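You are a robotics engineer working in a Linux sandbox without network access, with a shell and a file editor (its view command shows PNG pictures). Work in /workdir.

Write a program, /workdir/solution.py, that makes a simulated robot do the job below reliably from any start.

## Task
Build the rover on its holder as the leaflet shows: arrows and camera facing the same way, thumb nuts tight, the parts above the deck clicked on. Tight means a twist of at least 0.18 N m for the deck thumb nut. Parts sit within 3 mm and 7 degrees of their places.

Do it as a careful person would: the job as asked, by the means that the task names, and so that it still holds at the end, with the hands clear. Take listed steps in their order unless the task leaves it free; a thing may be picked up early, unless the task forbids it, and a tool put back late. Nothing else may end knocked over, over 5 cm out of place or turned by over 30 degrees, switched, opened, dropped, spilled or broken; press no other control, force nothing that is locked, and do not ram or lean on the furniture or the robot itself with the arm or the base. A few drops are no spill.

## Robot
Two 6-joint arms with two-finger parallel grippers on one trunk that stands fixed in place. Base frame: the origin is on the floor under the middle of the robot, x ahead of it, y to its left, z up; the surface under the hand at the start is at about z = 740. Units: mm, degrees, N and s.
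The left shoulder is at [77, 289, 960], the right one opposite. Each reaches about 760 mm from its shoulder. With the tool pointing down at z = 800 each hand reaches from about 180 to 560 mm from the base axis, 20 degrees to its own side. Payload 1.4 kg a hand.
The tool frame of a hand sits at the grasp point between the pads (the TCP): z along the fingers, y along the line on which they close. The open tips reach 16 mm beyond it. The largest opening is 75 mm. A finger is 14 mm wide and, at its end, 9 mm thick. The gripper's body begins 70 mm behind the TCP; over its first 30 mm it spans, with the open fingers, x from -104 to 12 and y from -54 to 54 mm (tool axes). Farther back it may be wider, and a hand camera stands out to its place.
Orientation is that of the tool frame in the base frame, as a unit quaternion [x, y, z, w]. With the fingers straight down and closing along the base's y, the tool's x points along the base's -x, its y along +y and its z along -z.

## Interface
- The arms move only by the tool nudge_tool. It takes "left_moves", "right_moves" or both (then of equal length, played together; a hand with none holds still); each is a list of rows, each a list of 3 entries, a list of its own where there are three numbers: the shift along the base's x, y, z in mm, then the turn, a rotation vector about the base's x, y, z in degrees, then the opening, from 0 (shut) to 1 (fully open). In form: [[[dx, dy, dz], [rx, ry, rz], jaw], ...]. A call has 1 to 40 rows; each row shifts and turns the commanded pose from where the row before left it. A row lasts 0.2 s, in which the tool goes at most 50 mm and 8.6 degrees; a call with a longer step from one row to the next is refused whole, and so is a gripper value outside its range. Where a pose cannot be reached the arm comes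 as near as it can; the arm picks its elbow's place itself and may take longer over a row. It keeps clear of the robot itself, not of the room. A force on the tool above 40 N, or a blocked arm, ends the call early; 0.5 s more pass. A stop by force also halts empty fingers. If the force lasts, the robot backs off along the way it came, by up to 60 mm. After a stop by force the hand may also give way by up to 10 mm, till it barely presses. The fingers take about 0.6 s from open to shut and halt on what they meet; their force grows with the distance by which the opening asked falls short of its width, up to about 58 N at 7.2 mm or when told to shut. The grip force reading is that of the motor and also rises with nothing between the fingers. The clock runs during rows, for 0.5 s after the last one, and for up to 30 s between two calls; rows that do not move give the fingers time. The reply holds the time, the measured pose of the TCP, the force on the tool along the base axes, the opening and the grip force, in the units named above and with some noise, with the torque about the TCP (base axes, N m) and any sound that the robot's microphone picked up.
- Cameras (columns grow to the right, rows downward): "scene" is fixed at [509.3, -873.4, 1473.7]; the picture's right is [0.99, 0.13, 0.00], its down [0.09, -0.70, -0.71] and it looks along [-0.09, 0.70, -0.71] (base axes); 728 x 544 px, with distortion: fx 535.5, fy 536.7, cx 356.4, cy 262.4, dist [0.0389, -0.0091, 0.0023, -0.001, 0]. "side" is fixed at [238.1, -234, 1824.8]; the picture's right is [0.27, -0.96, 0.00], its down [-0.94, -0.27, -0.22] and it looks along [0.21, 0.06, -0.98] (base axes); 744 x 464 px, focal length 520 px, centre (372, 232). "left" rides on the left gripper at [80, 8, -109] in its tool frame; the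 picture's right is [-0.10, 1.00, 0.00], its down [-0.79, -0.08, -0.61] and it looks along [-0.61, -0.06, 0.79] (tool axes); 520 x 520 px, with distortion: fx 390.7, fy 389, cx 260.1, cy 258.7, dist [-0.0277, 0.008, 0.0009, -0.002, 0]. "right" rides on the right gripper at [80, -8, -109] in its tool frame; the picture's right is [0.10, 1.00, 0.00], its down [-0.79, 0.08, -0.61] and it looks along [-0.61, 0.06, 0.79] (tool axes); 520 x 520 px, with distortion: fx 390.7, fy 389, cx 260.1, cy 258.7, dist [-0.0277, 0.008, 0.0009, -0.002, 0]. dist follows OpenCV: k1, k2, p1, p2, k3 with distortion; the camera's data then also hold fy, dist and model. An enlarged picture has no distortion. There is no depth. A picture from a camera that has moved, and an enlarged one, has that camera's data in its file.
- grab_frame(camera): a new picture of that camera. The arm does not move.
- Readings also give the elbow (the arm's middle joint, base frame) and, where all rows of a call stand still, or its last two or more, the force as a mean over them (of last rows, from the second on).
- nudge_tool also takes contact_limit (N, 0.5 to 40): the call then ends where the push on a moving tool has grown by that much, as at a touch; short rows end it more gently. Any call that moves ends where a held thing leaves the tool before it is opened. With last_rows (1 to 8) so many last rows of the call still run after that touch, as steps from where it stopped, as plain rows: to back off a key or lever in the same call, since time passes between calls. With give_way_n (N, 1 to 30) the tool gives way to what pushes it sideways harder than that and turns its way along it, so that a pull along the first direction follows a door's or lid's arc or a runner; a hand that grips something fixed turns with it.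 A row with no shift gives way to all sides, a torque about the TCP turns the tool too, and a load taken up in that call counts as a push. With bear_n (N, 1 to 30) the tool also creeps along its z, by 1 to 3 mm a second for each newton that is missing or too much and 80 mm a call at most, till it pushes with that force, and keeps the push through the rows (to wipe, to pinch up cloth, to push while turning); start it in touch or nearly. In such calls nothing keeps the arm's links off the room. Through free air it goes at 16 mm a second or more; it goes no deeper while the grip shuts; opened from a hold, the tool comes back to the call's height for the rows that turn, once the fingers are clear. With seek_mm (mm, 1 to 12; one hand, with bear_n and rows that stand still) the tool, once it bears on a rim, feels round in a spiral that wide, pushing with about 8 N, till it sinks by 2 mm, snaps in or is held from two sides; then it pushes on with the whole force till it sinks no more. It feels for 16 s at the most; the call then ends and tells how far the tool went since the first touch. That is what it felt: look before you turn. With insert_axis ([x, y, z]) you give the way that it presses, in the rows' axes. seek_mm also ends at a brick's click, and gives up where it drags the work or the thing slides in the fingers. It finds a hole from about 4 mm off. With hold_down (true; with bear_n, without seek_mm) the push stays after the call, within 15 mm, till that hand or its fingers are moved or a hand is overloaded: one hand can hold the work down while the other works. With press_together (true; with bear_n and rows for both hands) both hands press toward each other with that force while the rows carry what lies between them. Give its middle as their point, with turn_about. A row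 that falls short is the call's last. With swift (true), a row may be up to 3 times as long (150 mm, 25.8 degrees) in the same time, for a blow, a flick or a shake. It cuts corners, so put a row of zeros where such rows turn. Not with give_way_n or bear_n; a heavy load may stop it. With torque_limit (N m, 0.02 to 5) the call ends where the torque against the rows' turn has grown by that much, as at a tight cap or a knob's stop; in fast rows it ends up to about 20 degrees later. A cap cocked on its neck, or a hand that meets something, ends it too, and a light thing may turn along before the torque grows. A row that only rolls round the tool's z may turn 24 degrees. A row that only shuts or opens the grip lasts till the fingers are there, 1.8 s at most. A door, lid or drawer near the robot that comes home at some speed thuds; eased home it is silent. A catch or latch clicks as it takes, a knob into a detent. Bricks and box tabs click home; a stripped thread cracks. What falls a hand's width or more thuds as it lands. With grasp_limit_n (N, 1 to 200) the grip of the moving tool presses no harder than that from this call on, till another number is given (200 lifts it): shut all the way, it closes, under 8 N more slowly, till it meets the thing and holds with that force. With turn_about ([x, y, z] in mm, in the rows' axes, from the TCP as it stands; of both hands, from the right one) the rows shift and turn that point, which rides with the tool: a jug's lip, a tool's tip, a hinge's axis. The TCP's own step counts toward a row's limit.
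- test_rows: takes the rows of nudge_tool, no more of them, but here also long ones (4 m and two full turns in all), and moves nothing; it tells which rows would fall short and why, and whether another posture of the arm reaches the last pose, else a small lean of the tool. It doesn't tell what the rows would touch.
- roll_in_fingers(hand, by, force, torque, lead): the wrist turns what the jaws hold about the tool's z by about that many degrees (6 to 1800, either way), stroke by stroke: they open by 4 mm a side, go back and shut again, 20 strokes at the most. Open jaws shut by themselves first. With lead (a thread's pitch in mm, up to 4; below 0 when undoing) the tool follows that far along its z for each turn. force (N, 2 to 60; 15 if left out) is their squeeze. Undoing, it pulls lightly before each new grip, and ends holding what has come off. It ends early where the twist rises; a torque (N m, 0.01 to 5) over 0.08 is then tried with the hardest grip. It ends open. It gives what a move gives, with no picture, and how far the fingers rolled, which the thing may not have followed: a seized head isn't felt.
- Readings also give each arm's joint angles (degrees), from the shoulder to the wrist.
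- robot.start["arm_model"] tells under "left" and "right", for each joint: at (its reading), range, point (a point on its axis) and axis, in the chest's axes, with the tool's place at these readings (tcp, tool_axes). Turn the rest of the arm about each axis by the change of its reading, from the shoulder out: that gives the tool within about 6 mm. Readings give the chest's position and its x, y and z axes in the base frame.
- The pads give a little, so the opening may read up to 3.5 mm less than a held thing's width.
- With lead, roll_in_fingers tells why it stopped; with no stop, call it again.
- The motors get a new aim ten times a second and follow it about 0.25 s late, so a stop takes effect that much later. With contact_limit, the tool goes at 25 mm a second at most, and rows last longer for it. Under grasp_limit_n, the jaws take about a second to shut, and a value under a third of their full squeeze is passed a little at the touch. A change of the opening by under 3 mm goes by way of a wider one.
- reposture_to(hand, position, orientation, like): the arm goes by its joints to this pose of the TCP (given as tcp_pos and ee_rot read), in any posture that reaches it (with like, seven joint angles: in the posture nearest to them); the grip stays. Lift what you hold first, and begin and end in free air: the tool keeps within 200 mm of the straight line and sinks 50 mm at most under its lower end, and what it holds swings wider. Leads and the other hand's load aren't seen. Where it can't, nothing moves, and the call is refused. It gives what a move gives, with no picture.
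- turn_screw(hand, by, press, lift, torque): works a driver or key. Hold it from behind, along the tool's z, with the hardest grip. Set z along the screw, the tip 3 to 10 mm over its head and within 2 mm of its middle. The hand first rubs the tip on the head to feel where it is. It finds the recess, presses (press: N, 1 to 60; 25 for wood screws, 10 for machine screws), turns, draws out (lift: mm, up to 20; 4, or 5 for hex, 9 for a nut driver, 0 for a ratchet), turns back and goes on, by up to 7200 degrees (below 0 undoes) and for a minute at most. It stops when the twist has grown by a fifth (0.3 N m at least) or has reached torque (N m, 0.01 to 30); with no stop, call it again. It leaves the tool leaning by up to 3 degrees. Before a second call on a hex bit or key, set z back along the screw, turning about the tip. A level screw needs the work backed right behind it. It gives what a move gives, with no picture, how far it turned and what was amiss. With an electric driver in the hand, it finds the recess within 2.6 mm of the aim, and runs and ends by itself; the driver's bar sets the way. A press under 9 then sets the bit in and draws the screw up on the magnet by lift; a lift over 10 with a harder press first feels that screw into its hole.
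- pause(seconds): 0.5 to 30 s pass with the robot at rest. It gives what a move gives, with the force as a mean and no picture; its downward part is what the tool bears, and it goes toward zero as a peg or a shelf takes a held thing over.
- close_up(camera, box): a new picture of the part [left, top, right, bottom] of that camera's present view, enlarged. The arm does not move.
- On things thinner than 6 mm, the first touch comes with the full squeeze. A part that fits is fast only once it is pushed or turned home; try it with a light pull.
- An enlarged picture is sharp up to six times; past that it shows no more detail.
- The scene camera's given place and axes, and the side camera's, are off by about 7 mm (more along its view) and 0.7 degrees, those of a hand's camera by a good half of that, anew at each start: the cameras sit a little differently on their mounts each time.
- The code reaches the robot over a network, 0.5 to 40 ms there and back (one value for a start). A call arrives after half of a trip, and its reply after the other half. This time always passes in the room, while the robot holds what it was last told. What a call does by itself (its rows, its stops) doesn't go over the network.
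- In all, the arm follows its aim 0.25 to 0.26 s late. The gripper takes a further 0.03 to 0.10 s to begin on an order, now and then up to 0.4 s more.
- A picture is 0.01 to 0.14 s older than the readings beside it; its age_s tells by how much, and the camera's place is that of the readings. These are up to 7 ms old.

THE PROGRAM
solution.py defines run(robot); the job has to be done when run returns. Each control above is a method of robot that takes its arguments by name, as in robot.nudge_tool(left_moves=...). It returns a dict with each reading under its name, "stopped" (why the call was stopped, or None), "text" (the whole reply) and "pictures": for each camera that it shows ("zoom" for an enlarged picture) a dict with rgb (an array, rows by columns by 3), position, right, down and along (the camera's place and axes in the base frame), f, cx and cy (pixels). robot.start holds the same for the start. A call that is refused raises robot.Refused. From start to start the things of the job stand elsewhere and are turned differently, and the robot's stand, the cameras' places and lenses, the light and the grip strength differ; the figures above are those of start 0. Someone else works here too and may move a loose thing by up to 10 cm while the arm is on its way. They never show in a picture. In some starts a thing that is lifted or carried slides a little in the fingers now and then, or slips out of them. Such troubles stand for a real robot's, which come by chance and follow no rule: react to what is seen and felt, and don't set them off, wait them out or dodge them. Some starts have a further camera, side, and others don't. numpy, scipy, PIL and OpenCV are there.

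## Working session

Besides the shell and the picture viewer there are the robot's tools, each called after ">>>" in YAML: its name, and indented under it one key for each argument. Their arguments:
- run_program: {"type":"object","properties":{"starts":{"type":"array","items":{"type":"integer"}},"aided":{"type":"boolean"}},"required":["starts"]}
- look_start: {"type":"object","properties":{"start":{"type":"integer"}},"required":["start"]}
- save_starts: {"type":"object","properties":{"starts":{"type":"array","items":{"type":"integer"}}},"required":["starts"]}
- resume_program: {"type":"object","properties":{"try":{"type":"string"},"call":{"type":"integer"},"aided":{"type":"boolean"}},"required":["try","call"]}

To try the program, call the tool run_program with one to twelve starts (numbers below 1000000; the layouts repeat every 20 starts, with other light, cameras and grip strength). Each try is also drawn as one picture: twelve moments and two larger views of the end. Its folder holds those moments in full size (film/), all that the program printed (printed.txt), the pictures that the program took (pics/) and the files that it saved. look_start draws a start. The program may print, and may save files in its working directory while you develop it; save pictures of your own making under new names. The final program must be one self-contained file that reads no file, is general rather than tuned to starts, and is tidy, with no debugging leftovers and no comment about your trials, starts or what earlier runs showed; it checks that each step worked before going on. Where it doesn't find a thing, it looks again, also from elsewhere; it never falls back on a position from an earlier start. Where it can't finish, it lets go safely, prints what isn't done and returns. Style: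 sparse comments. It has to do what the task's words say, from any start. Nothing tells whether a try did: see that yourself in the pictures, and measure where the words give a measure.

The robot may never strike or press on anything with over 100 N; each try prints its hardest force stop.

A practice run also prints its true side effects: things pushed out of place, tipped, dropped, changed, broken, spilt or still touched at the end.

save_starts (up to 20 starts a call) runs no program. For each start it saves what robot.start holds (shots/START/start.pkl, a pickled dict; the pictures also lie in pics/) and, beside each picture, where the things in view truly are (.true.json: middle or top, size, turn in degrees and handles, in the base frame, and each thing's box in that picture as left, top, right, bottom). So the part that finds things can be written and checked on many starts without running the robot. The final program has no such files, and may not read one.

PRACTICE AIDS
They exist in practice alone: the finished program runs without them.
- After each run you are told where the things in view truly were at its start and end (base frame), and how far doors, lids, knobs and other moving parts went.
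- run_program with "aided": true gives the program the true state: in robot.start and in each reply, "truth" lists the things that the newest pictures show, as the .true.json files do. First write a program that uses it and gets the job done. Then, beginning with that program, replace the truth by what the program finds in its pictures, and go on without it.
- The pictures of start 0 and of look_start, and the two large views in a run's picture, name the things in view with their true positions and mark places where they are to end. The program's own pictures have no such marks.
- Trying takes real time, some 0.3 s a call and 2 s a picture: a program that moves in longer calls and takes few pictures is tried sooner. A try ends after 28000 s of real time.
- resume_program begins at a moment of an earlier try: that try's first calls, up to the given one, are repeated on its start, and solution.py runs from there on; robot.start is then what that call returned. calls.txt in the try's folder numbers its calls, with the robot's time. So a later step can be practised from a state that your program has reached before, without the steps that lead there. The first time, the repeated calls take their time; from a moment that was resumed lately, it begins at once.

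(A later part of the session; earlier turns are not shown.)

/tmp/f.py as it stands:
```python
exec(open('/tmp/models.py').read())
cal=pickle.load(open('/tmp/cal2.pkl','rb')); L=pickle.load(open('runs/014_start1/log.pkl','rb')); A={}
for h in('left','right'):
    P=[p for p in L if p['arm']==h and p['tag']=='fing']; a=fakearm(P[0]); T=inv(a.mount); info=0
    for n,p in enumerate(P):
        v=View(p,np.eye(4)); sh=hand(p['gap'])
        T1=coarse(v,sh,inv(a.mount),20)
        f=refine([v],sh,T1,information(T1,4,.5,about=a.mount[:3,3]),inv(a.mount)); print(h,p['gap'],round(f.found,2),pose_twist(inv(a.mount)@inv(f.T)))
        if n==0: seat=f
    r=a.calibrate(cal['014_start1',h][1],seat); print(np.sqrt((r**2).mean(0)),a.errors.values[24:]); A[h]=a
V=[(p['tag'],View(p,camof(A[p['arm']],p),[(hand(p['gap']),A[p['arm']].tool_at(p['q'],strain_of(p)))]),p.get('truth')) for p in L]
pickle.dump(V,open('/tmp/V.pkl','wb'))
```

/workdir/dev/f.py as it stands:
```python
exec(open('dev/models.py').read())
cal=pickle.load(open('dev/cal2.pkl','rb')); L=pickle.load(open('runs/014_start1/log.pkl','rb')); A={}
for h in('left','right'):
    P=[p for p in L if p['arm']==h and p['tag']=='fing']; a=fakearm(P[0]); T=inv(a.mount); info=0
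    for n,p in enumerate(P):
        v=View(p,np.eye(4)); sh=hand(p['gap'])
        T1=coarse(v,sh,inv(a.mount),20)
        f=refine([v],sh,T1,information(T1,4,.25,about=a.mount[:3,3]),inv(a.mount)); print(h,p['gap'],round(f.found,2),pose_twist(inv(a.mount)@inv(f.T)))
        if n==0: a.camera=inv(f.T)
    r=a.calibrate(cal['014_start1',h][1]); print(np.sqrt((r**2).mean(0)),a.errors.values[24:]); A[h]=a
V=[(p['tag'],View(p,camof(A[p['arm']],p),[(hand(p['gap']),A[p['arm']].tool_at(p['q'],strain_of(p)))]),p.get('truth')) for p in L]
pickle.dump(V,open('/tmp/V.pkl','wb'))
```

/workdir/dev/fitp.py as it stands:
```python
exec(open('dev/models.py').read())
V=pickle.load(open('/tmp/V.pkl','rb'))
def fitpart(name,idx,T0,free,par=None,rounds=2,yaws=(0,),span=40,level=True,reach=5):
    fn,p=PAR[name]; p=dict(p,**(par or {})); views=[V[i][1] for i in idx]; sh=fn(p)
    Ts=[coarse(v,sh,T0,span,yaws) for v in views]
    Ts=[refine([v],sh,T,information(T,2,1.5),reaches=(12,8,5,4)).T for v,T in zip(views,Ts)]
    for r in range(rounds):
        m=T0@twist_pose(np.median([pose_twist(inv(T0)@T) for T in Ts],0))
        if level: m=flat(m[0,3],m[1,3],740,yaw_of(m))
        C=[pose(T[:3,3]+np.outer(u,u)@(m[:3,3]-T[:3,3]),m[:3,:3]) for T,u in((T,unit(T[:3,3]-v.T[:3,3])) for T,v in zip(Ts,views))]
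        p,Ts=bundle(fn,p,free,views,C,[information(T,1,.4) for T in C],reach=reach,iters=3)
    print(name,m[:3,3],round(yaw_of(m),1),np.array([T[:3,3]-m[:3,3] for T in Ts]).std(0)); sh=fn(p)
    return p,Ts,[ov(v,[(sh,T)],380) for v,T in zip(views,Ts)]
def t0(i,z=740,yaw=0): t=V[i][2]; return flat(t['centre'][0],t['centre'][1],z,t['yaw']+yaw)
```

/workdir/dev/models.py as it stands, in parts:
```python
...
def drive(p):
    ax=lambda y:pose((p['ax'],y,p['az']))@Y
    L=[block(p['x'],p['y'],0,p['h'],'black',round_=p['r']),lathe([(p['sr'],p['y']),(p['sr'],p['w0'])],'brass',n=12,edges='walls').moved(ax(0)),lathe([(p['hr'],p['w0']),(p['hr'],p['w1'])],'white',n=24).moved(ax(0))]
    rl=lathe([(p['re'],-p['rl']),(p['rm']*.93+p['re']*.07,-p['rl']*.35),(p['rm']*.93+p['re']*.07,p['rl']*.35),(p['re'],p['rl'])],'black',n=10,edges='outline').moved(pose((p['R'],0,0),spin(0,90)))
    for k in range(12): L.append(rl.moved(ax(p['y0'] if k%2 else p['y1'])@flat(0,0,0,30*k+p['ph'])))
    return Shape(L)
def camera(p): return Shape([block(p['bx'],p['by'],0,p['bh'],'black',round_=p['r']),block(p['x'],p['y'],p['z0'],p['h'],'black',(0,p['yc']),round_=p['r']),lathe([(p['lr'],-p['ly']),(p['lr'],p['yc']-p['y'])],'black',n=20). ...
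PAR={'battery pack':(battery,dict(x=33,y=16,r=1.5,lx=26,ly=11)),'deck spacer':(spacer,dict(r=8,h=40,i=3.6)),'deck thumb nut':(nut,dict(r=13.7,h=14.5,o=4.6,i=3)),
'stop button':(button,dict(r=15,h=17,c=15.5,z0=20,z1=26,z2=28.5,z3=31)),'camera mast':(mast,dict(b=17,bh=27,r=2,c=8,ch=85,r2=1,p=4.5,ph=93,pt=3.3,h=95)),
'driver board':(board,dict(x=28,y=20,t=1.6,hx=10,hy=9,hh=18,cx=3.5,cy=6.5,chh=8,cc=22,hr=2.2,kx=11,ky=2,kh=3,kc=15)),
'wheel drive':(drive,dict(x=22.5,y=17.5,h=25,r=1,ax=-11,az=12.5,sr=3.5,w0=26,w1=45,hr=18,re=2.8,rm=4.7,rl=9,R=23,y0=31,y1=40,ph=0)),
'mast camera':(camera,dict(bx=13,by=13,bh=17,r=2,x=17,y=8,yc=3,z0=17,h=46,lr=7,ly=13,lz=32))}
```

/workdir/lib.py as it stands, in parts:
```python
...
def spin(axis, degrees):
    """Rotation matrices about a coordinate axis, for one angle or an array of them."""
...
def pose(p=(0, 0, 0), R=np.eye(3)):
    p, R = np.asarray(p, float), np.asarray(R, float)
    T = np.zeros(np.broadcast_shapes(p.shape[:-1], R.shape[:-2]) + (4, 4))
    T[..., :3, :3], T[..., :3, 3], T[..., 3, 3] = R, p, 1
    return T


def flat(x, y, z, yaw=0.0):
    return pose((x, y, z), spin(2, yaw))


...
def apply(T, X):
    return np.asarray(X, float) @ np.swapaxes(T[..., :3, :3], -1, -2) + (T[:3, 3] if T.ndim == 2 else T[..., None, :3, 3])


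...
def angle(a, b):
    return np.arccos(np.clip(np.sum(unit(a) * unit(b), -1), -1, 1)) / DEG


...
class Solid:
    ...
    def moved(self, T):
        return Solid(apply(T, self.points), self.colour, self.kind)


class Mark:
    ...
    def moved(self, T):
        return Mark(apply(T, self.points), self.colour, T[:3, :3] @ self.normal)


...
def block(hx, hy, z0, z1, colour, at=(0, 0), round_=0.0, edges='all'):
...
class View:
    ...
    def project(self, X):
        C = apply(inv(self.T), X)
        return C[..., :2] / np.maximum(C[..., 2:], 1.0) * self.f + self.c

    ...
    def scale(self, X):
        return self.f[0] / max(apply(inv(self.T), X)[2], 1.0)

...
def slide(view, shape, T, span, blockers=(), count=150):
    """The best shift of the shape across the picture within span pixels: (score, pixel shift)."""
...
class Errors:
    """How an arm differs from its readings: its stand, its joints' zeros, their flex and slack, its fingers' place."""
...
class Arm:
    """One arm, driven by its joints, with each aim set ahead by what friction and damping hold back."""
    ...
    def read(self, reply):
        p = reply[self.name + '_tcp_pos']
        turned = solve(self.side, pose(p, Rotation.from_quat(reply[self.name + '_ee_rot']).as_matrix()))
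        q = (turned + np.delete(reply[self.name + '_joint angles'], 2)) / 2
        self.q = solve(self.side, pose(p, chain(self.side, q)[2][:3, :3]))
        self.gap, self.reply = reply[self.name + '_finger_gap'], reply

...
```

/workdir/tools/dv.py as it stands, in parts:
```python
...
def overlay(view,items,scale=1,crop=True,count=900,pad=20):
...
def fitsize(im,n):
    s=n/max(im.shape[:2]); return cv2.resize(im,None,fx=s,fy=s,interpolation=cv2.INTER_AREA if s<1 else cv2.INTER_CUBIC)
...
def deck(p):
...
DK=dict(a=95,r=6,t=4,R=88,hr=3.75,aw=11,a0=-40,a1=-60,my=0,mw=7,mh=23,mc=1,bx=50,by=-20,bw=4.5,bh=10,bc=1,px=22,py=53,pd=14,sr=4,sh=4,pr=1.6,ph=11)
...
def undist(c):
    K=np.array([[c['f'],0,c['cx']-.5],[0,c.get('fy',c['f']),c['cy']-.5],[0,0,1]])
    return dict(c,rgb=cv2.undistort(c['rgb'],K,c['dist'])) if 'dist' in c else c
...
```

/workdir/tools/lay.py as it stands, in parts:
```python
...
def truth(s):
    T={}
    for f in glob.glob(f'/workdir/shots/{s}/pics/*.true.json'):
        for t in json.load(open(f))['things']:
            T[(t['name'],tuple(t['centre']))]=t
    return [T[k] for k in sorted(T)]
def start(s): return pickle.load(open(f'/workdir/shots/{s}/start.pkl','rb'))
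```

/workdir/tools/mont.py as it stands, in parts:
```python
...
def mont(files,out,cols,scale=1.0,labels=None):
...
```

View /workdir/v/a.png

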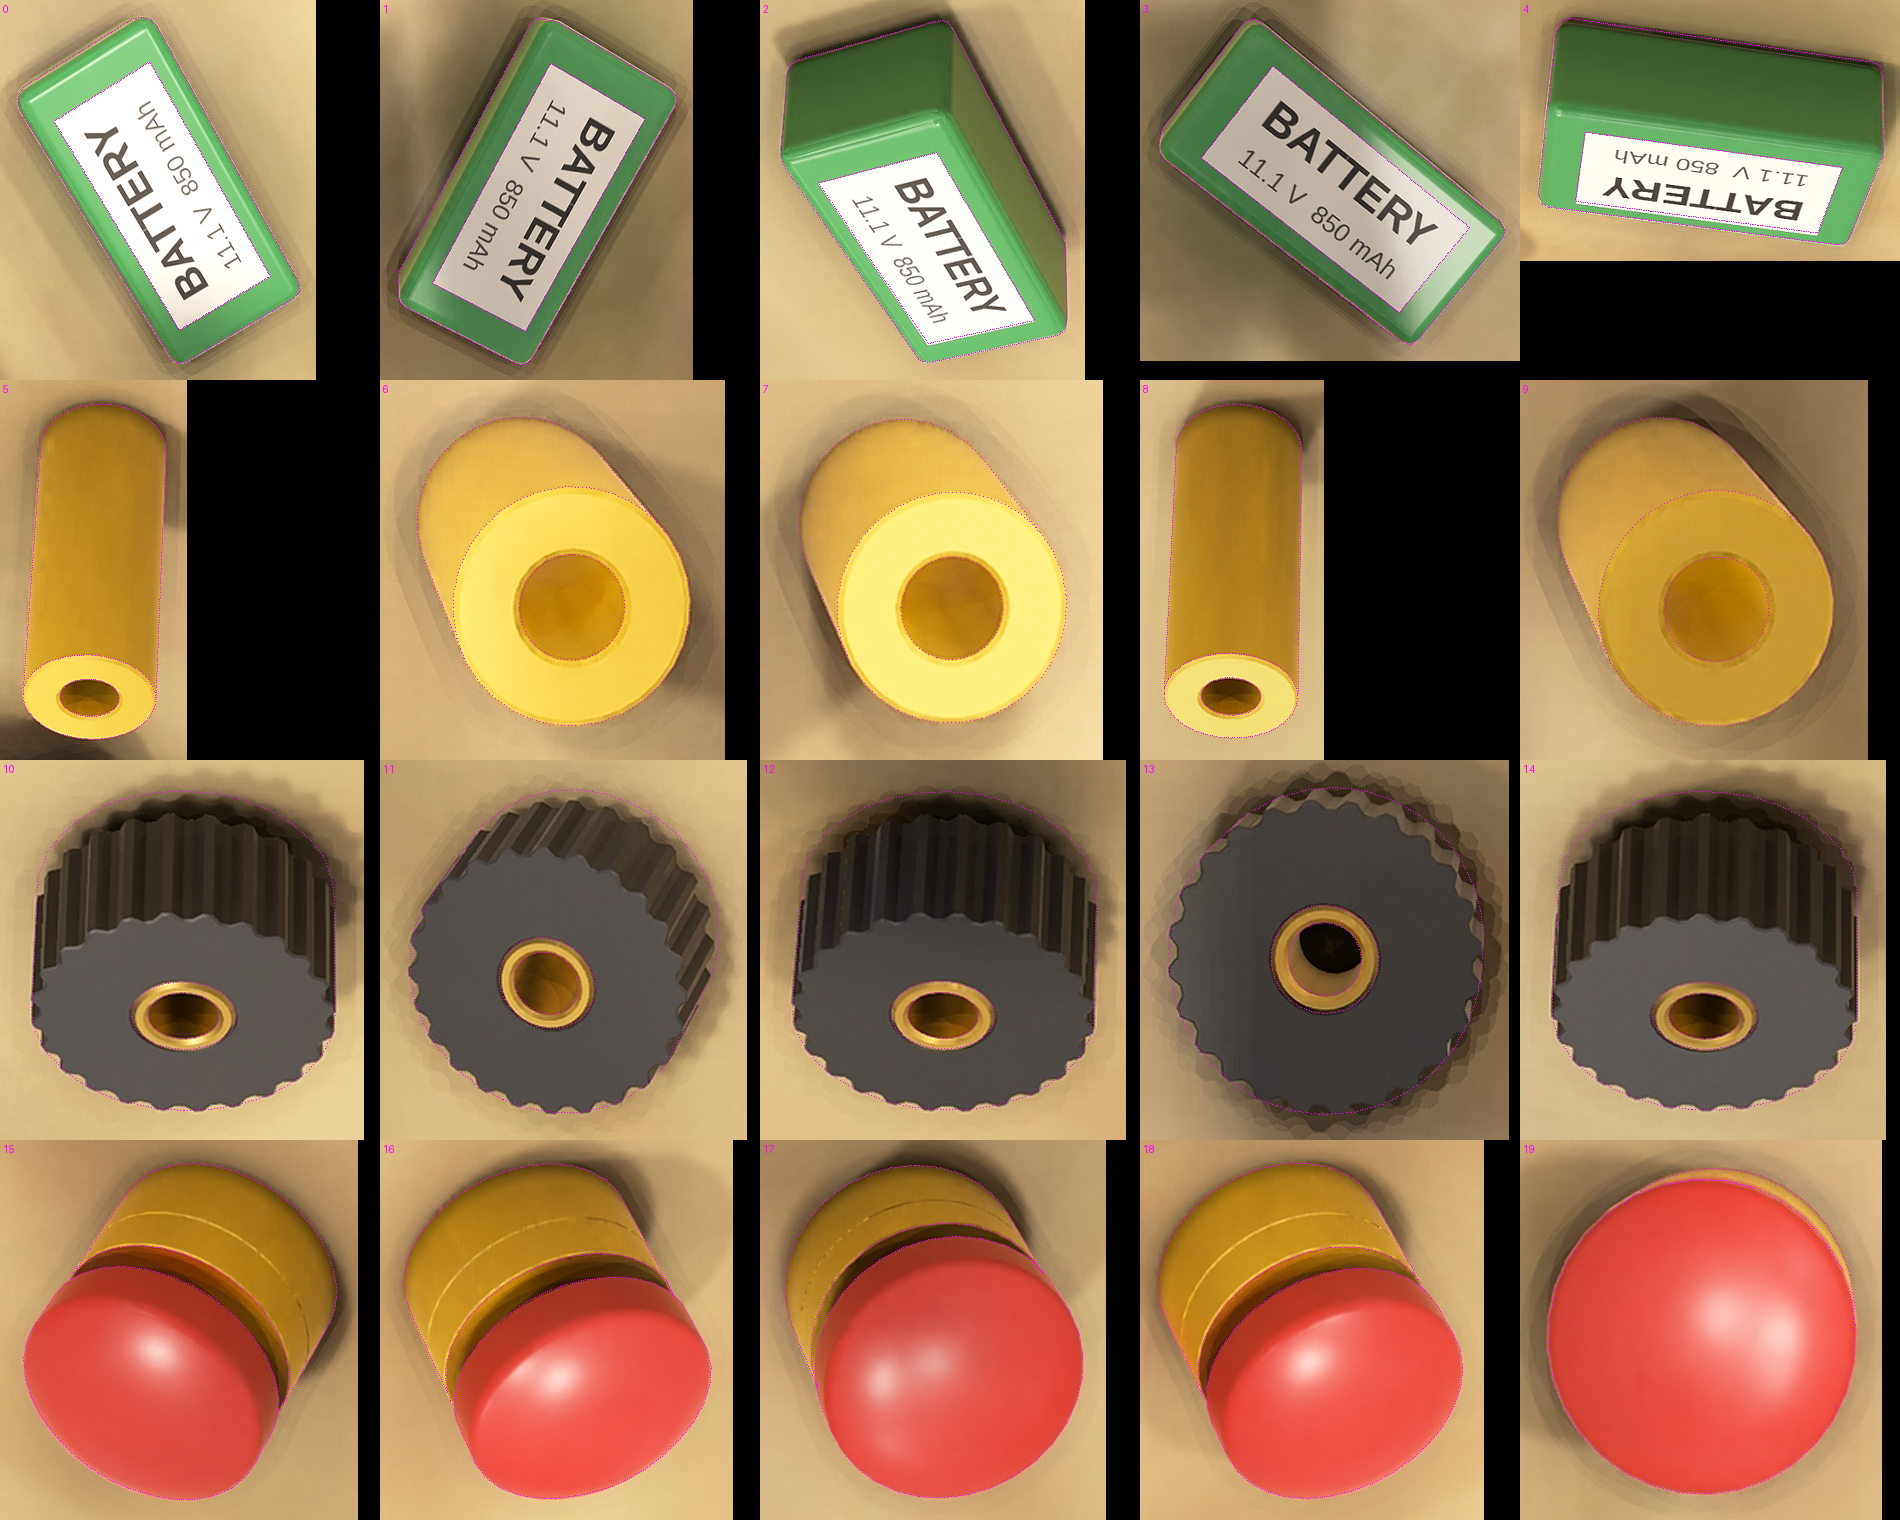

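```bash
cd /workdir; cat > /tmp/a.py <<'E'
exec(open('dev/fitp.py').read())
ims=[]
for name,idx,free,yw in(('camera mast',range(46,51),'b bh r c ch r2 p ph pt',0),('driver board',range(51,56),'x y t hx hy hh cx cy chh cc hr kx ky kh kc',0)):
    p,Ts,im=fitpart(name,idx,t0(idx[0],yaw=yw),free.split(),reach=7,rounds=3); ims+=im
for i0 in(24,29):
    t=V[i0][2]; print(t)
    T=t0(i0,762)@pose(R=spin(0,19))@pose((5.5,-13.5,-12.5))
    p,Ts,im=fitpart('wheel drive',range(i0,i0+5),T,[],rounds=1,level=False,span=60); ims+=im
mont(ims,'v/a.png',5)
E
./py /tmp/a.py
```

```text
b=16.94(0.03) bh=30.05(0.13) r=2.80(0.10) c=7.99(0.03) ch=86.19(0.08) r2=1.24(0.11) p=4.42(0.03) ph=94.25(0.17) pt=4.42(0.05) res [0.27 0.32 0.27 2.83 0.72]
b=16.94(0.04) bh=30.19(0.14) r=2.90(0.11) c=8.01(0.03) ch=86.25(0.08) r2=1.29(0.13) p=4.38(0.05) ph=94.25(2.00) pt=4.46(0.04) res [0.22 0.32 0.22 2.8  0.41]
b=16.93(0.04) bh=30.18(0.14) r=2.88(0.11) c=8.01(0.03) ch=86.26(0.09) r2=1.30(0.13) p=4.38(0.05) ph=94.25(2.00) pt=4.46(0.04) res [0.24 0.34 0.22 2.6  0.44]
camera mast [ 604.18 -378.2   740.  ] -6.8 [4.38 2.81 1.43]
x=27.97(0.02) y=19.90(0.02) t=1.27(0.02) hx=9.80(0.02) hy=9.44(0.03) hh=18.11(0.03) cx=3.92(0.01) cy=6.94(0.02) chh=7.62(0.03) cc=22.03(0.02) hr=2.07(0.02) kx=11.09(0.04) ky=1.97(0.01) kh=2.34(0.03) kc=15.26(0.02) res [2.1  1.79 0.6  0.76 0.7 ]
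x=28.02(0.02) y=19.95(0.01) t=1.24(0.02) hx=9.60(0.01) hy=9.91(0.02) hh=17.91(0.03) cx=4.01(0.01) cy=7.02(0.02) chh=7.54(0.03) cc=22.11(0.02) hr=2.06(0.02) kx=11.17(0.04) ky=1.97(0.01) kh=2.42(0.03) kc=15.39(0.02) res [2.25 1.24 0.57 0.41 0.45]
x=28.02(0.02) y=20.00(0.01) t=1.24(0.02) hx=9.64(0.01) hy=10.02(0.02) hh=17.73(0.02) cx=3.99(0.01) cy=7.04(0.02) chh=7.49(0.03) cc=22.11(0.02) hr=2.07(0.02) kx=11.33(0.03) ky=1.97(0.01) kh=2.50(0.03) kc=15.48(0.01) res [2.15 0.41 0.47 0.36 0.34]
driver board [ 614.63 -278.62  740.  ] 62.5 [3.57 2.77 3.09]
{'name': 'wheel drive', 'centre': [471.0, 313.0, 762.0], 'size': [66.0, 62.0, 56.0], 'yaw': 142.0, 'tilt': 19, 'foot_top_z': [725.0, 799.0], 'box': [103, 260, 129, 288]}
 res [2.23 2.01 2.49 2.16 1.9 ]
wheel drive [466.34 325.73 742.45] 142.3 [6.83 3.53 3.8 ]
{'name': 'wheel drive', 'centre': [505.0, 175.0, 762.0], 'size': [66.0, 62.0, 56.0], 'yaw': -18.0, 'tilt': 19, 'foot_top_z': [725.0, 799.0], 'box': [-6, 283, 46, 352]}
 res [2.21 2.07 2.16 2.29 2.  ]
wheel drive [511.41 167.25 749.49] -17.7 [2.51 3.89 1.01]
```

View /workdir/v/a.png

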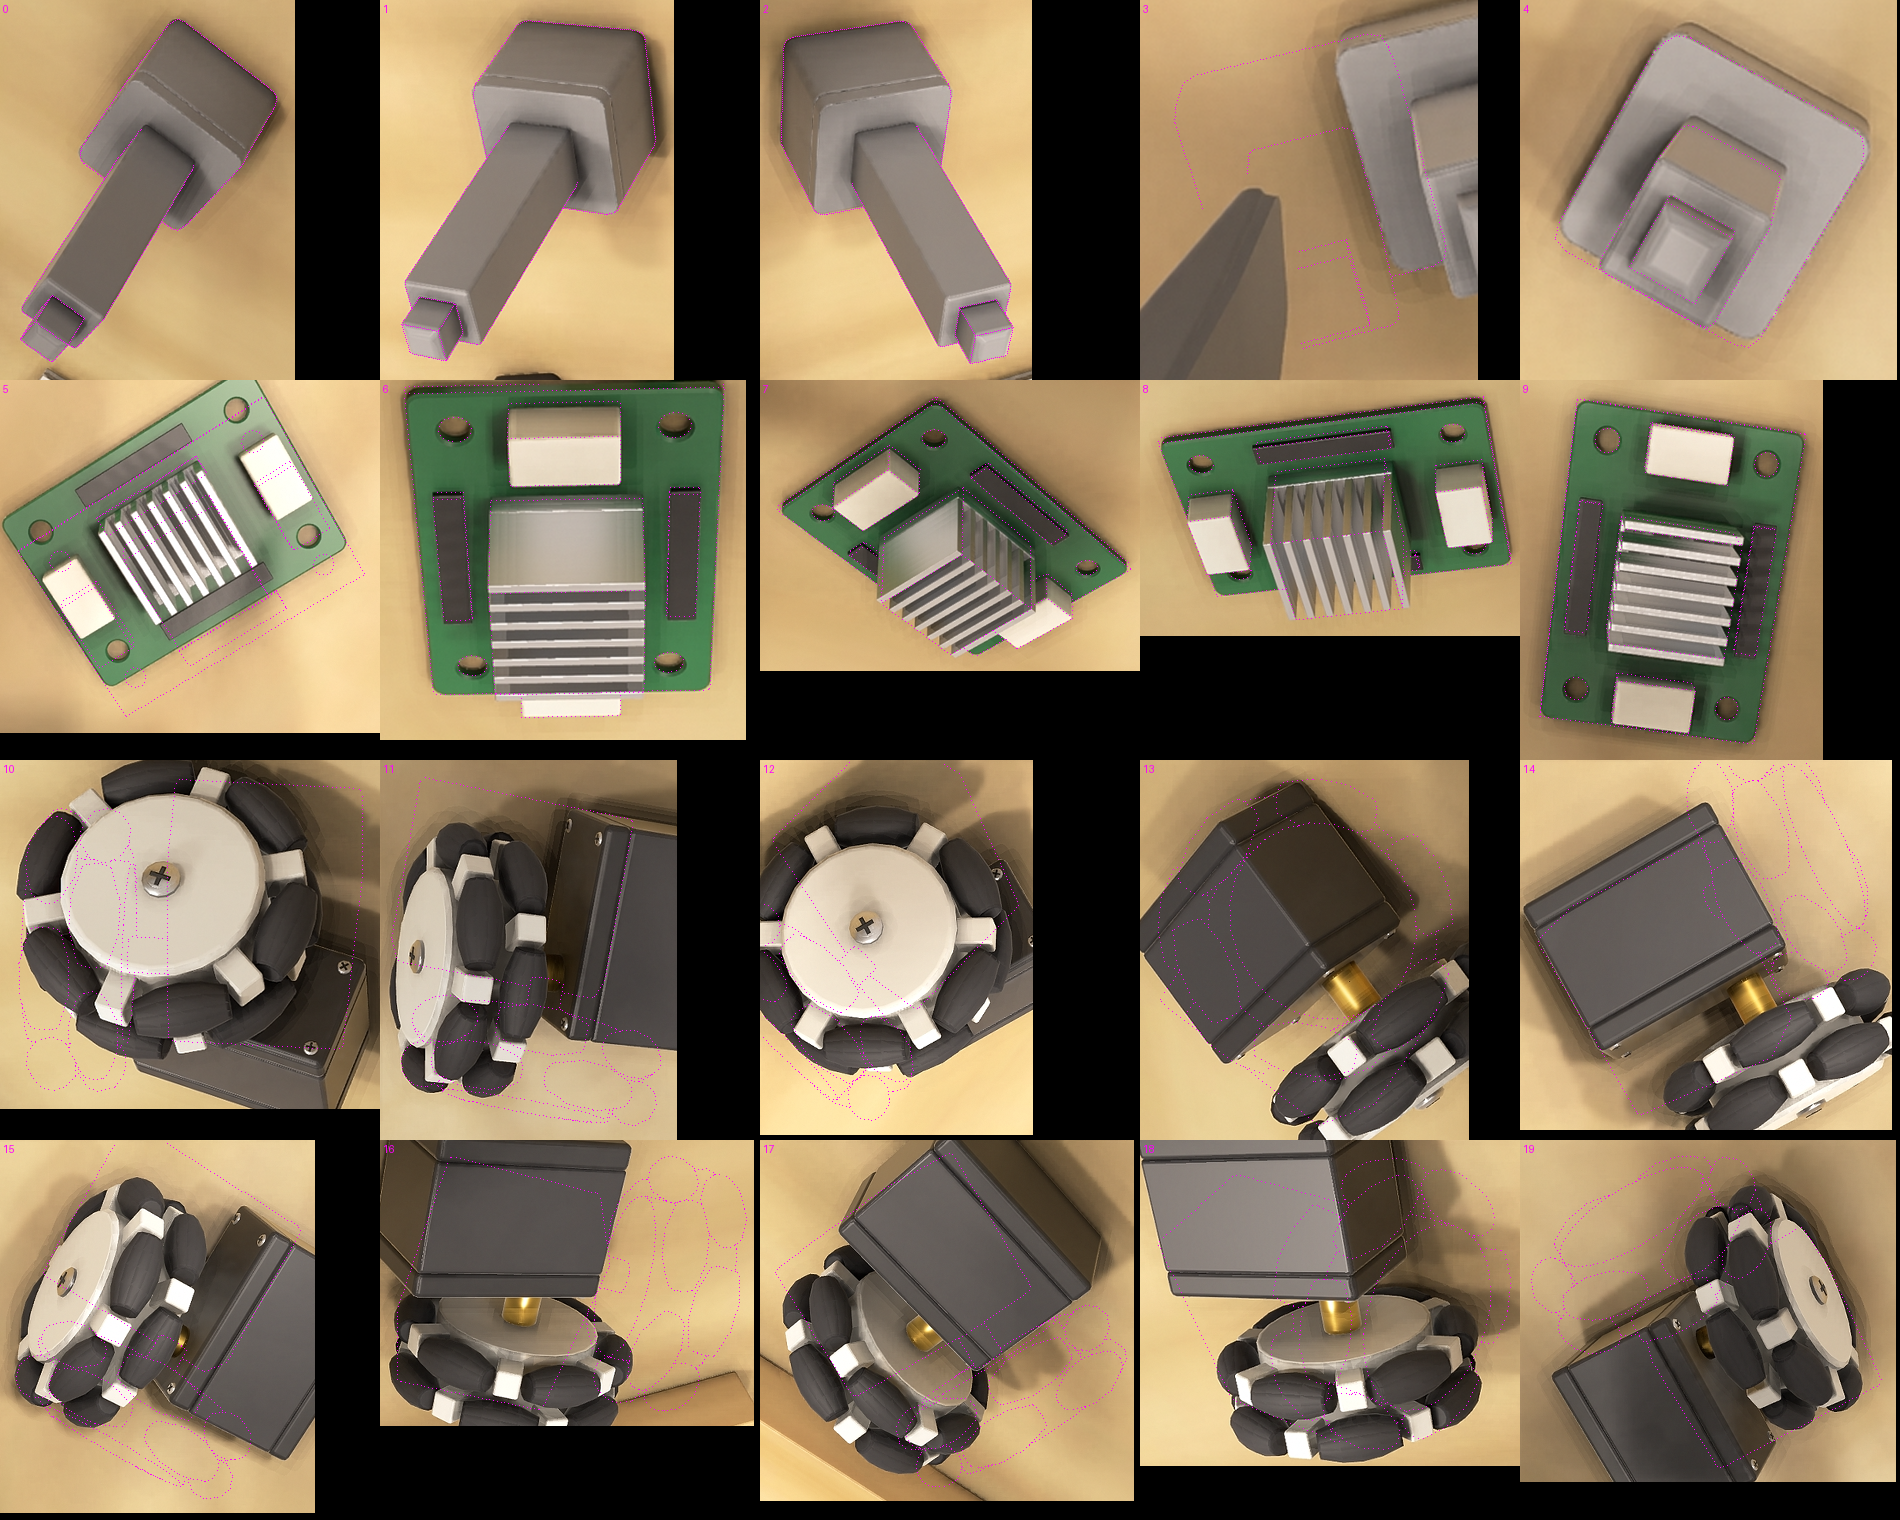

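```bash
cd /workdir; cat > /tmp/a.py <<'E'
exec(open('dev/fitp.py').read())
ims=[]
fn,p=PAR['wheel drive']
for i0 in(24,29):
    T=t0(i0,762,-90)@pose(R=spin(0,19))@pose((8,-13.5,-12.5))
    views=[V[i][1] for i in range(i0,i0+5)]
    best=[]
    for ph in range(0,60,10):
        sh=fn(dict(p,ph=ph)); best.append((sum(slide(v,sh,T,50)[0] for v in views),ph))
    print(best); ph=max(best)[1]
    p2,Ts,im=fitpart('wheel drive',range(i0,i0+5),T,'x y h r ax az sr w0 w1 hr re rm rl R y0 y1 ph'.split(),dict(ph=ph),rounds=3,level=False,span=50,reach=8); ims+=im
    print([round(angle(T[:3,2],UP),1) for T in Ts])
mont(ims,'v/a.png',5)
E
./py /tmp/a.py
```

```text
[(3.118984465168196, 0), (2.798513702003522, 10), (2.5720832030014034, 20), (2.454717627059039, 30), (2.6298528270462924, 40), (2.7754526349530955, 50)]
x=22.13(0.02) y=17.38(0.02) h=24.72(0.08) r=1.04(0.08) ax=-10.90(0.03) az=12.11(0.05) sr=3.75(0.03) w0=26.91(0.04) w1=45.14(0.04) hr=18.30(0.02) re=2.86(0.02) rm=4.77(0.01) rl=8.80(0.02) R=22.88(0.03) y0=31.50(0.04) y1=40.59(0.04) ph=0.15(0.06) res [0.77 1.4  0.86 2.09 2.11]
x=21.98(0.02) y=17.29(0.03) h=24.73(0.07) r=1.32(0.09) ax=-10.85(0.03) az=12.36(0.05) sr=3.74(0.03) w0=27.09(0.04) w1=45.58(0.04) hr=18.21(0.02) re=2.91(0.02) rm=4.70(0.01) rl=8.51(0.02) R=22.80(0.03) y0=31.96(0.03) y1=41.36(0.04) ph=-0.07(0.07) res [0.57 1.1  0.58 1.24 1.47]
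x=22.00(0.02) y=17.17(0.02) h=24.61(0.04) r=1.64(0.06) ax=-10.81(0.03) az=12.31(0.04) sr=3.73(0.03) w0=27.33(0.03) w1=45.99(0.03) hr=18.16(0.02) re=2.86(0.02) rm=4.60(0.01) rl=8.35(0.02) R=22.79(0.02) y0=32.25(0.02) y1=42.00(0.02) ph=-0.22(0.08) res [0.54 0.54 0.45 0.56 0.59]
wheel drive [480.93 316.14 750.04] 52.4 [1.62 2.42 1.25]
[np.float64(19.9), np.float64(19.5), np.float64(19.8), np.float64(19.1), np.float64(19.5)]
[(2.9727538049759614, 0), (2.5765781059002872, 10), (2.369807664076377, 20), (2.2261712593882343, 30), (2.324822042153322, 40), (2.6215700820368415, 50)]
x=22.22(0.05) y=17.99(0.06) h=25.48(0.21) r=1.48(0.21) ax=-11.00(0.03) az=12.67(0.12) sr=3.64(0.04) w0=25.89(0.05) w1=45.45(0.07) hr=18.56(0.03) re=2.87(0.02) rm=4.69(0.01) rl=8.62(0.03) R=23.10(0.03) y0=31.20(0.06) y1=41.04(0.06) ph=-0.52(0.11) res [1.05 0.89 0.98 0.85 1.28]
x=22.14(0.04) y=18.52(0.04) h=25.85(0.08) r=1.76(0.11) ax=-10.95(0.03) az=12.99(0.06) sr=3.64(0.04) w0=26.46(0.04) w1=45.91(0.05) hr=18.51(0.03) re=2.90(0.02) rm=4.62(0.01) rl=8.42(0.02) R=23.12(0.03) y0=31.71(0.04) y1=41.63(0.05) ph=-0.63(0.10) res [0.64 0.66 0.67 0.71 0.81]
x=22.25(0.04) y=18.63(0.05) h=25.66(0.13) r=1.82(0.15) ax=-10.98(0.03) az=12.86(0.08) sr=3.64(0.04) w0=26.61(0.04) w1=46.07(0.05) hr=18.55(0.03) re=2.90(0.02) rm=4.63(0.01) rl=8.44(0.02) R=23.17(0.03) y0=31.83(0.04) y1=41.79(0.04) ph=-0.53(0.11) res [0.71 0.69 0.63 0.57 0.83]
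wheel drive [492.09 171.55 745.28] -108.3 [0.68 0.68 0.35]
[np.float64(19.4), np.float64(18.9), np.float64(19.1), np.float64(19.1), np.float64(19.6)]
```

View /workdir/v/a.png

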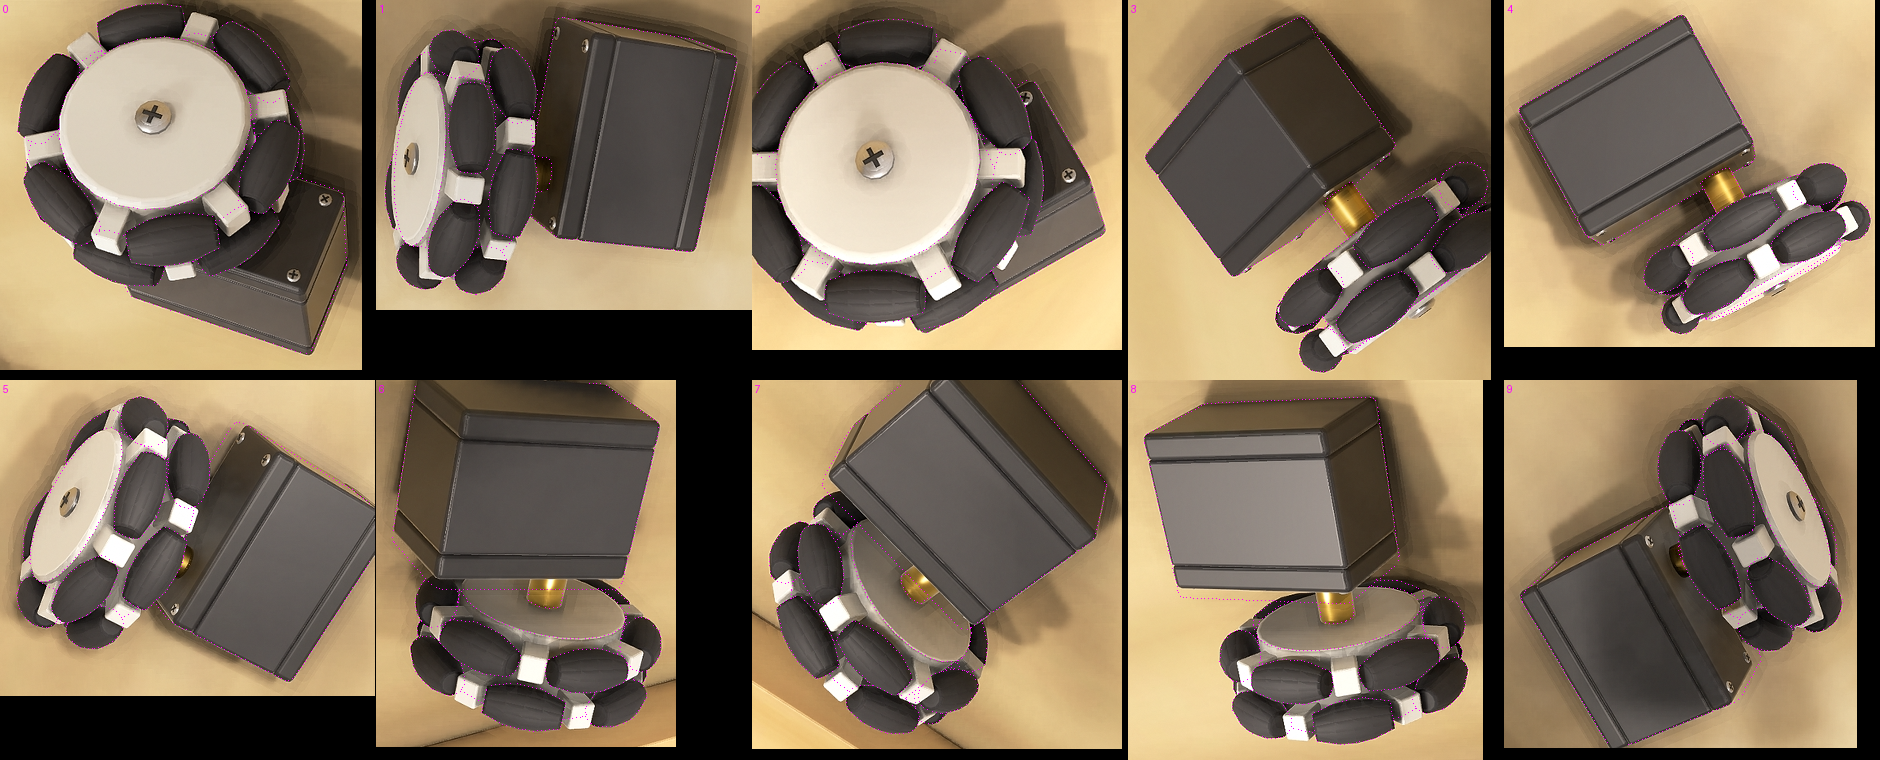

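```bash
cd /workdir; python3 - <<'E'
s=open('dev/models.py').read()
s=s.replace("""30*k+p['ph'])))
""","""30*k+p['ph'])))
    sp=block(p['s1']/2-8,p['sw'],-p['sh'],p['sh'],'white',(p['s1']/2+8,0),edges='outline')
    for k in range(12): L.append(sp.moved(ax(p['y0'] if k%2 else p['y1'])@flat(0,0,0,30*k+30)))
""")
s=s.replace("x=22.5,y=17.5,h=25,r=1,ax=-11,az=12.5,sr=3.5,w0=26,w1=45,hr=18,re=2.8,rm=4.7,rl=9,R=23,y0=31,y1=40,ph=0","x=22.4,y=17.5,h=24.8,r=1.5,ax=-11,az=12.4,sr=3.7,w0=27.7,w1=46.7,hr=18.5,re=2.9,rm=4.65,rl=8.45,R=23.15,y0=32.7,y1=42.6,ph=0,s1=26,sw=2.4,sh=2.6")
open('dev/models.py','w').write(s)
E
cat > /tmp/a.py <<'E'
exec(open('dev/fitp.py').read())
ims=[]
for i0 in(24,29):
    T=t0(i0,762,-90)@pose(R=spin(0,19))@pose((8,-13.5,-12.5))
    p2,Ts,im=fitpart('wheel drive',range(i0,i0+5),T,'x y h r ax az sr w0 w1 hr re rm rl y0 y1 s1 sw sh'.split(),rounds=2,level=False,span=50,reach=4); ims+=im[1:3]
PAR['deck']=(deck,DK)
T=t0(57,744)@flat(0,4,0)
p,Ts,im=fitpart('deck',range(57,62),T,'R hr my mw mh mc bx by bw bh bc px py pd sr sh pr ph aw a0 a1'.split(),rounds=1,level=False,span=30,reach=3); ims+=im[:1]
sh=deck(p)
for i,Ti in zip(range(57,62),Ts):
    v=V[i][1]; uv=v.project(apply(Ti,[[12,20,5]]))[0]; r=int(62*v.scale(Ti[:3,3])); im=overlay(v,[(sh,Ti)],3,False,2500); u,w=(uv*3).astype(int); ims.append(fitsize(im[max(0,w-3*r):w+3*r,max(0,u-3*r):u+3*r],380))
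p,Ts,im=fitpart('mast camera',[56,46,47,48],t0(56,740,90),[],rounds=1,span=30,reach=6); ims+=im
mont(ims,'v/a.png',5)
E
./py /tmp/a.py
```

```text
x=22.36(0.02) y=17.42(0.03) h=24.69(0.08) r=1.55(0.08) ax=-10.96(0.03) az=12.43(0.05) sr=3.79(0.04) w0=27.82(0.04) w1=46.79(0.04) hr=18.44(0.02) re=2.91(0.02) rm=4.65(0.01) rl=8.46(0.02) y0=32.81(0.03) y1=42.77(0.03) s1=25.38(0.02) sw=2.67(0.02) sh=2.88(0.02) res [0.38 0.35 0.39 0.4  0.46]
x=22.35(0.02) y=17.40(0.03) h=24.65(0.08) r=1.48(0.08) ax=-10.94(0.03) az=12.46(0.06) sr=3.80(0.04) w0=27.88(0.03) w1=46.85(0.03) hr=18.44(0.02) re=2.91(0.02) rm=4.64(0.01) rl=8.47(0.02) y0=32.87(0.03) y1=42.84(0.03) s1=25.35(0.02) sw=2.69(0.02) sh=2.91(0.02) res [0.34 0.34 0.32 0.37 0.42]
wheel drive [482.48 315.34 746.56] 52.4 [1.1  0.6  0.34]
x=22.36(0.04) y=17.39(0.04) h=24.56(0.12) r=1.37(0.14) ax=-10.98(0.03) az=12.46(0.08) sr=3.66(0.04) w0=27.77(0.04) w1=46.90(0.05) hr=18.43(0.03) re=2.88(0.02) rm=4.61(0.01) rl=8.45(0.02) y0=32.89(0.03) y1=42.88(0.03) s1=25.35(0.03) sw=2.67(0.02) sh=2.85(0.02) res [0.34 0.43 0.42 0.35 0.45]
x=22.37(0.04) y=17.37(0.04) h=24.58(0.11) r=1.44(0.13) ax=-10.97(0.03) az=12.46(0.08) sr=3.65(0.04) w0=27.81(0.04) w1=46.94(0.05) hr=18.43(0.03) re=2.88(0.02) rm=4.60(0.01) rl=8.45(0.03) y0=32.92(0.03) y1=42.93(0.04) s1=25.31(0.03) sw=2.69(0.02) sh=2.87(0.02) res [0.29 0.33 0.38 0.36 0.37]
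wheel drive [490.75 171.78 745.54] -108.4 [0.57 0.67 0.13]
R=86.97(0.09) hr=3.47(0.05) my=-2.52(0.16) mw=7.98(0.06) mh=23.06(0.08) mc=1.40(0.08) bx=50.06(0.10) by=-21.82(0.16) bw=4.53(0.04) bh=10.00(0.10) bc=1.14(0.09) px=22.01(0.04) py=52.05(0.04) pd=14.04(0.04) sr=3.61(0.04) sh=4.05(0.06) pr=1.58(0.04) ph=11.07(0.05) aw=10.96(0.04) a0=-40.01(0.06) a1=-59.94(0.07) res [1.22 0.36 0.13 0.13 0.14]
deck [ 428.35 -427.37  745.6 ] -83.9 [9.29 2.03 0.59]
 res [1.95 1.55 1.5  0.86]
mast camera [ 726.03 -426.07  740.  ] -78.5 [1.56 0.45 2.11]
```

View /workdir/v/a.png

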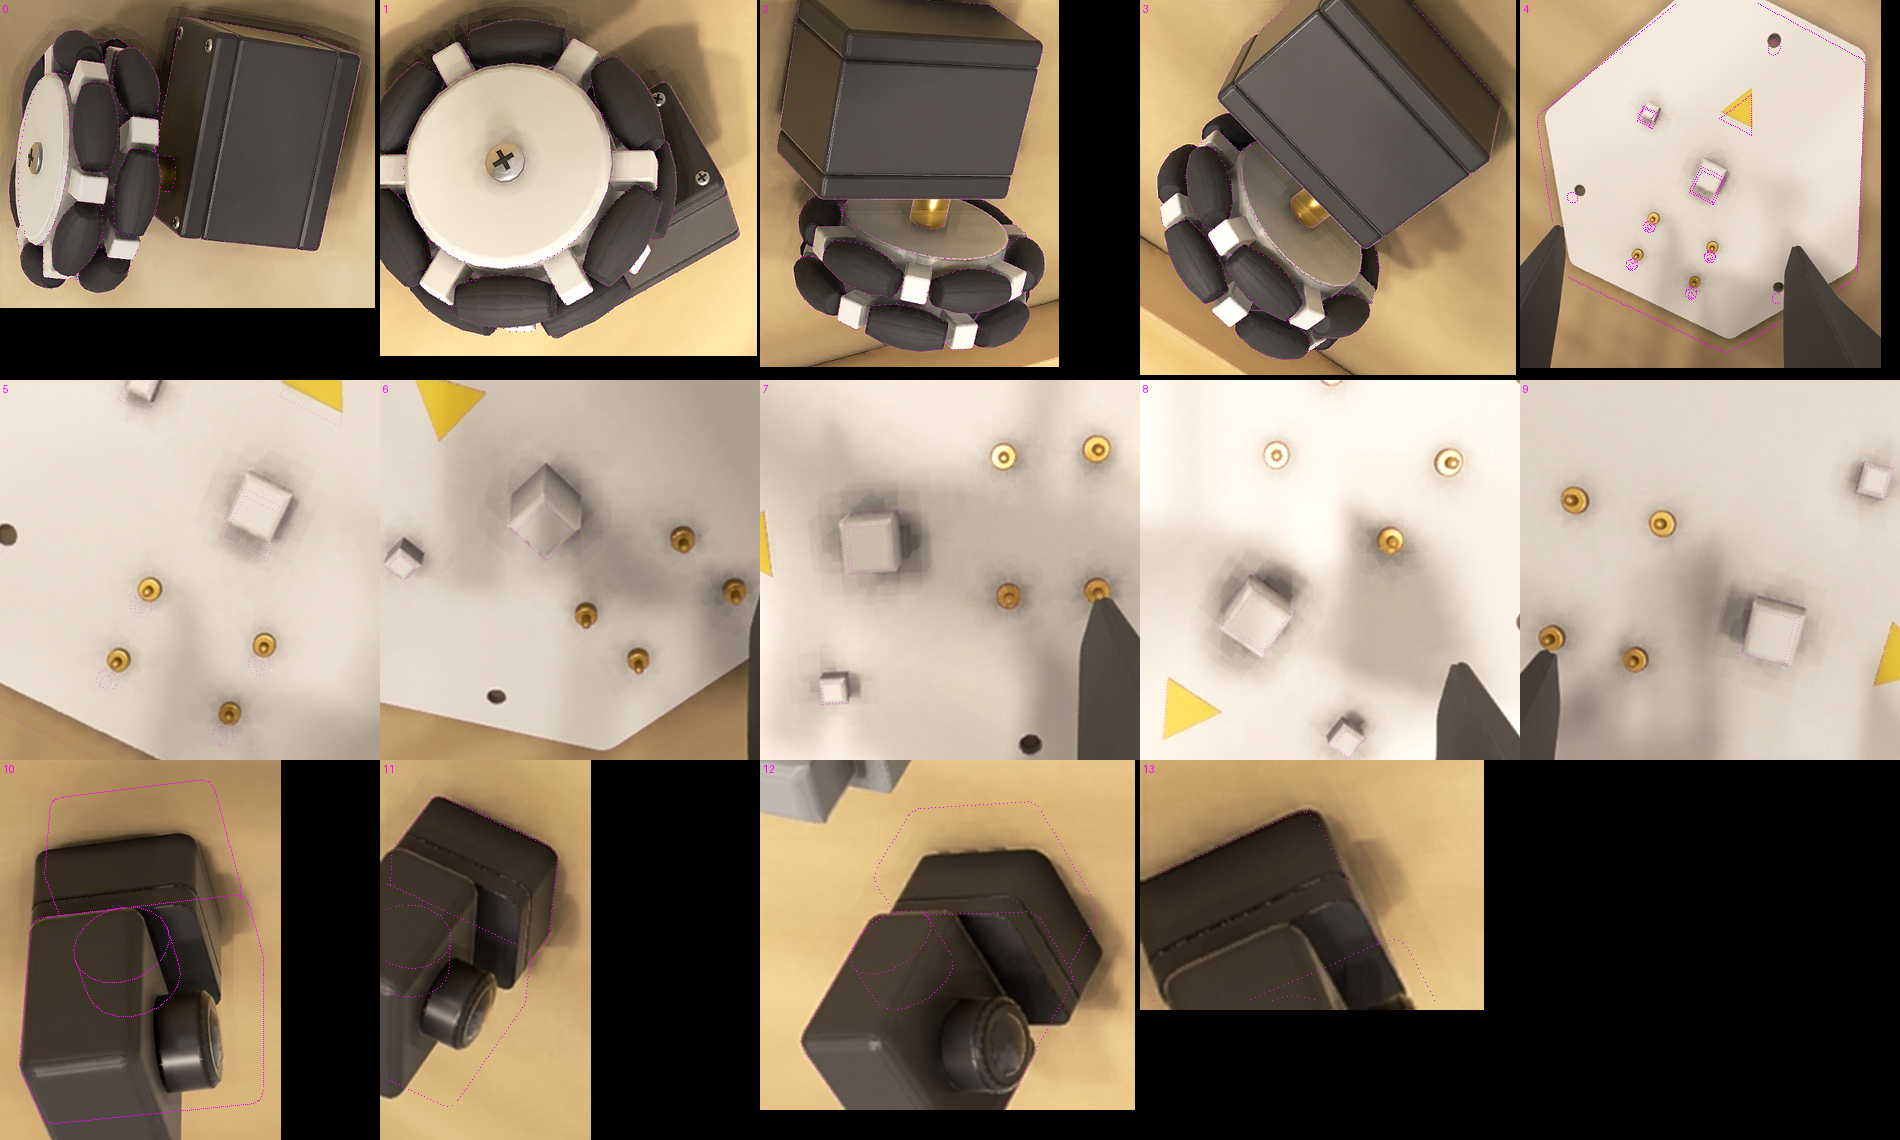

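```bash
cd /workdir
cat > /tmp/a.py <<'E'
from dv import *
from lay import *
ims=[]
for s,c in((0,'side'),(4,'scene'),(6,'scene'),(14,'scene')):
    p=start(s)['pictures'][c]; ims.append(undist(p)['rgb']); print(s,c,p['position'])
mont(ims,'v/a.png',2,1.3)
print([ (s,np.array(start(s)['pictures']['scene']['position']).round().tolist(),'side' in start(s)['pictures']) for s in range(20)])
for s in (3,6,14):
    for t in truth(s):
        if t['name'] in('wheel rest','servo driver box'): print(t)
E
./py /tmp/a.py
```

```text
0 side [ 238.1 -234.  1824.8]
4 scene [ 724.9  738.3 1463.5]
6 scene [ 657.2 -758.5 1591.4]
14 scene [ 139.9  499.3 1759.4]
[(0, [509.0, -873.0, 1474.0], True), (1, [122.0, 433.0, 1768.0], True), (2, [399.0, 627.0, 1558.0], True), (3, [722.0, 484.0, 1692.0], True), (4, [725.0, 738.0, 1464.0], True), (5, [762.0, 1413.0, 1846.0], True), (6, [657.0, -758.0, 1591.0], True), (7, [641.0, 936.0, 1820.0], True), (8, [776.0, 414.0, 1763.0], True), (9, [395.0, 685.0, 1616.0], True), (10, [107.0, 448.0, 1755.0], True), (11, [689.0, 393.0, 1691.0], True), (12, [240.0, -691.0, 1725.0], True), (13, [394.0, 808.0, 1458.0], True), (14, [140.0, 499.0, 1759.0], True), (15, [739.0, -846.0, 1538.0], True), (16, [10.0, 354.0, 1752.0], True), (17, [-21.0, -1120.0, 2272.0], True), (18, [-56.0, -1060.0, 2302.0], True), (19, [809.0, -690.0, 1599.0], True)]
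{'name': 'servo driver box', 'centre': [394.0, 690.0, 748.0], 'size': [72.0, 50.0, 16.0], 'yaw': -15.0, 'tilt': 0, 'foot_top_z': [740.0, 756.0], 'box': [502, 153, 524, 197]}
{'name': 'wheel rest', 'centre': [595.0, 93.0, 750.0], 'size': [230.0, 40.0, 20.0], 'yaw': -87.0, 'tilt': 0, 'foot_top_z': [740.0, 760.0], 'box': [166, 264, 280, 314]}
{'name': 'servo driver box', 'centre': [394.0, 740.0, 748.0], 'size': [72.0, 50.0, 16.0], 'yaw': -15.0, 'tilt': 0, 'foot_top_z': [740.0, 756.0]}
```

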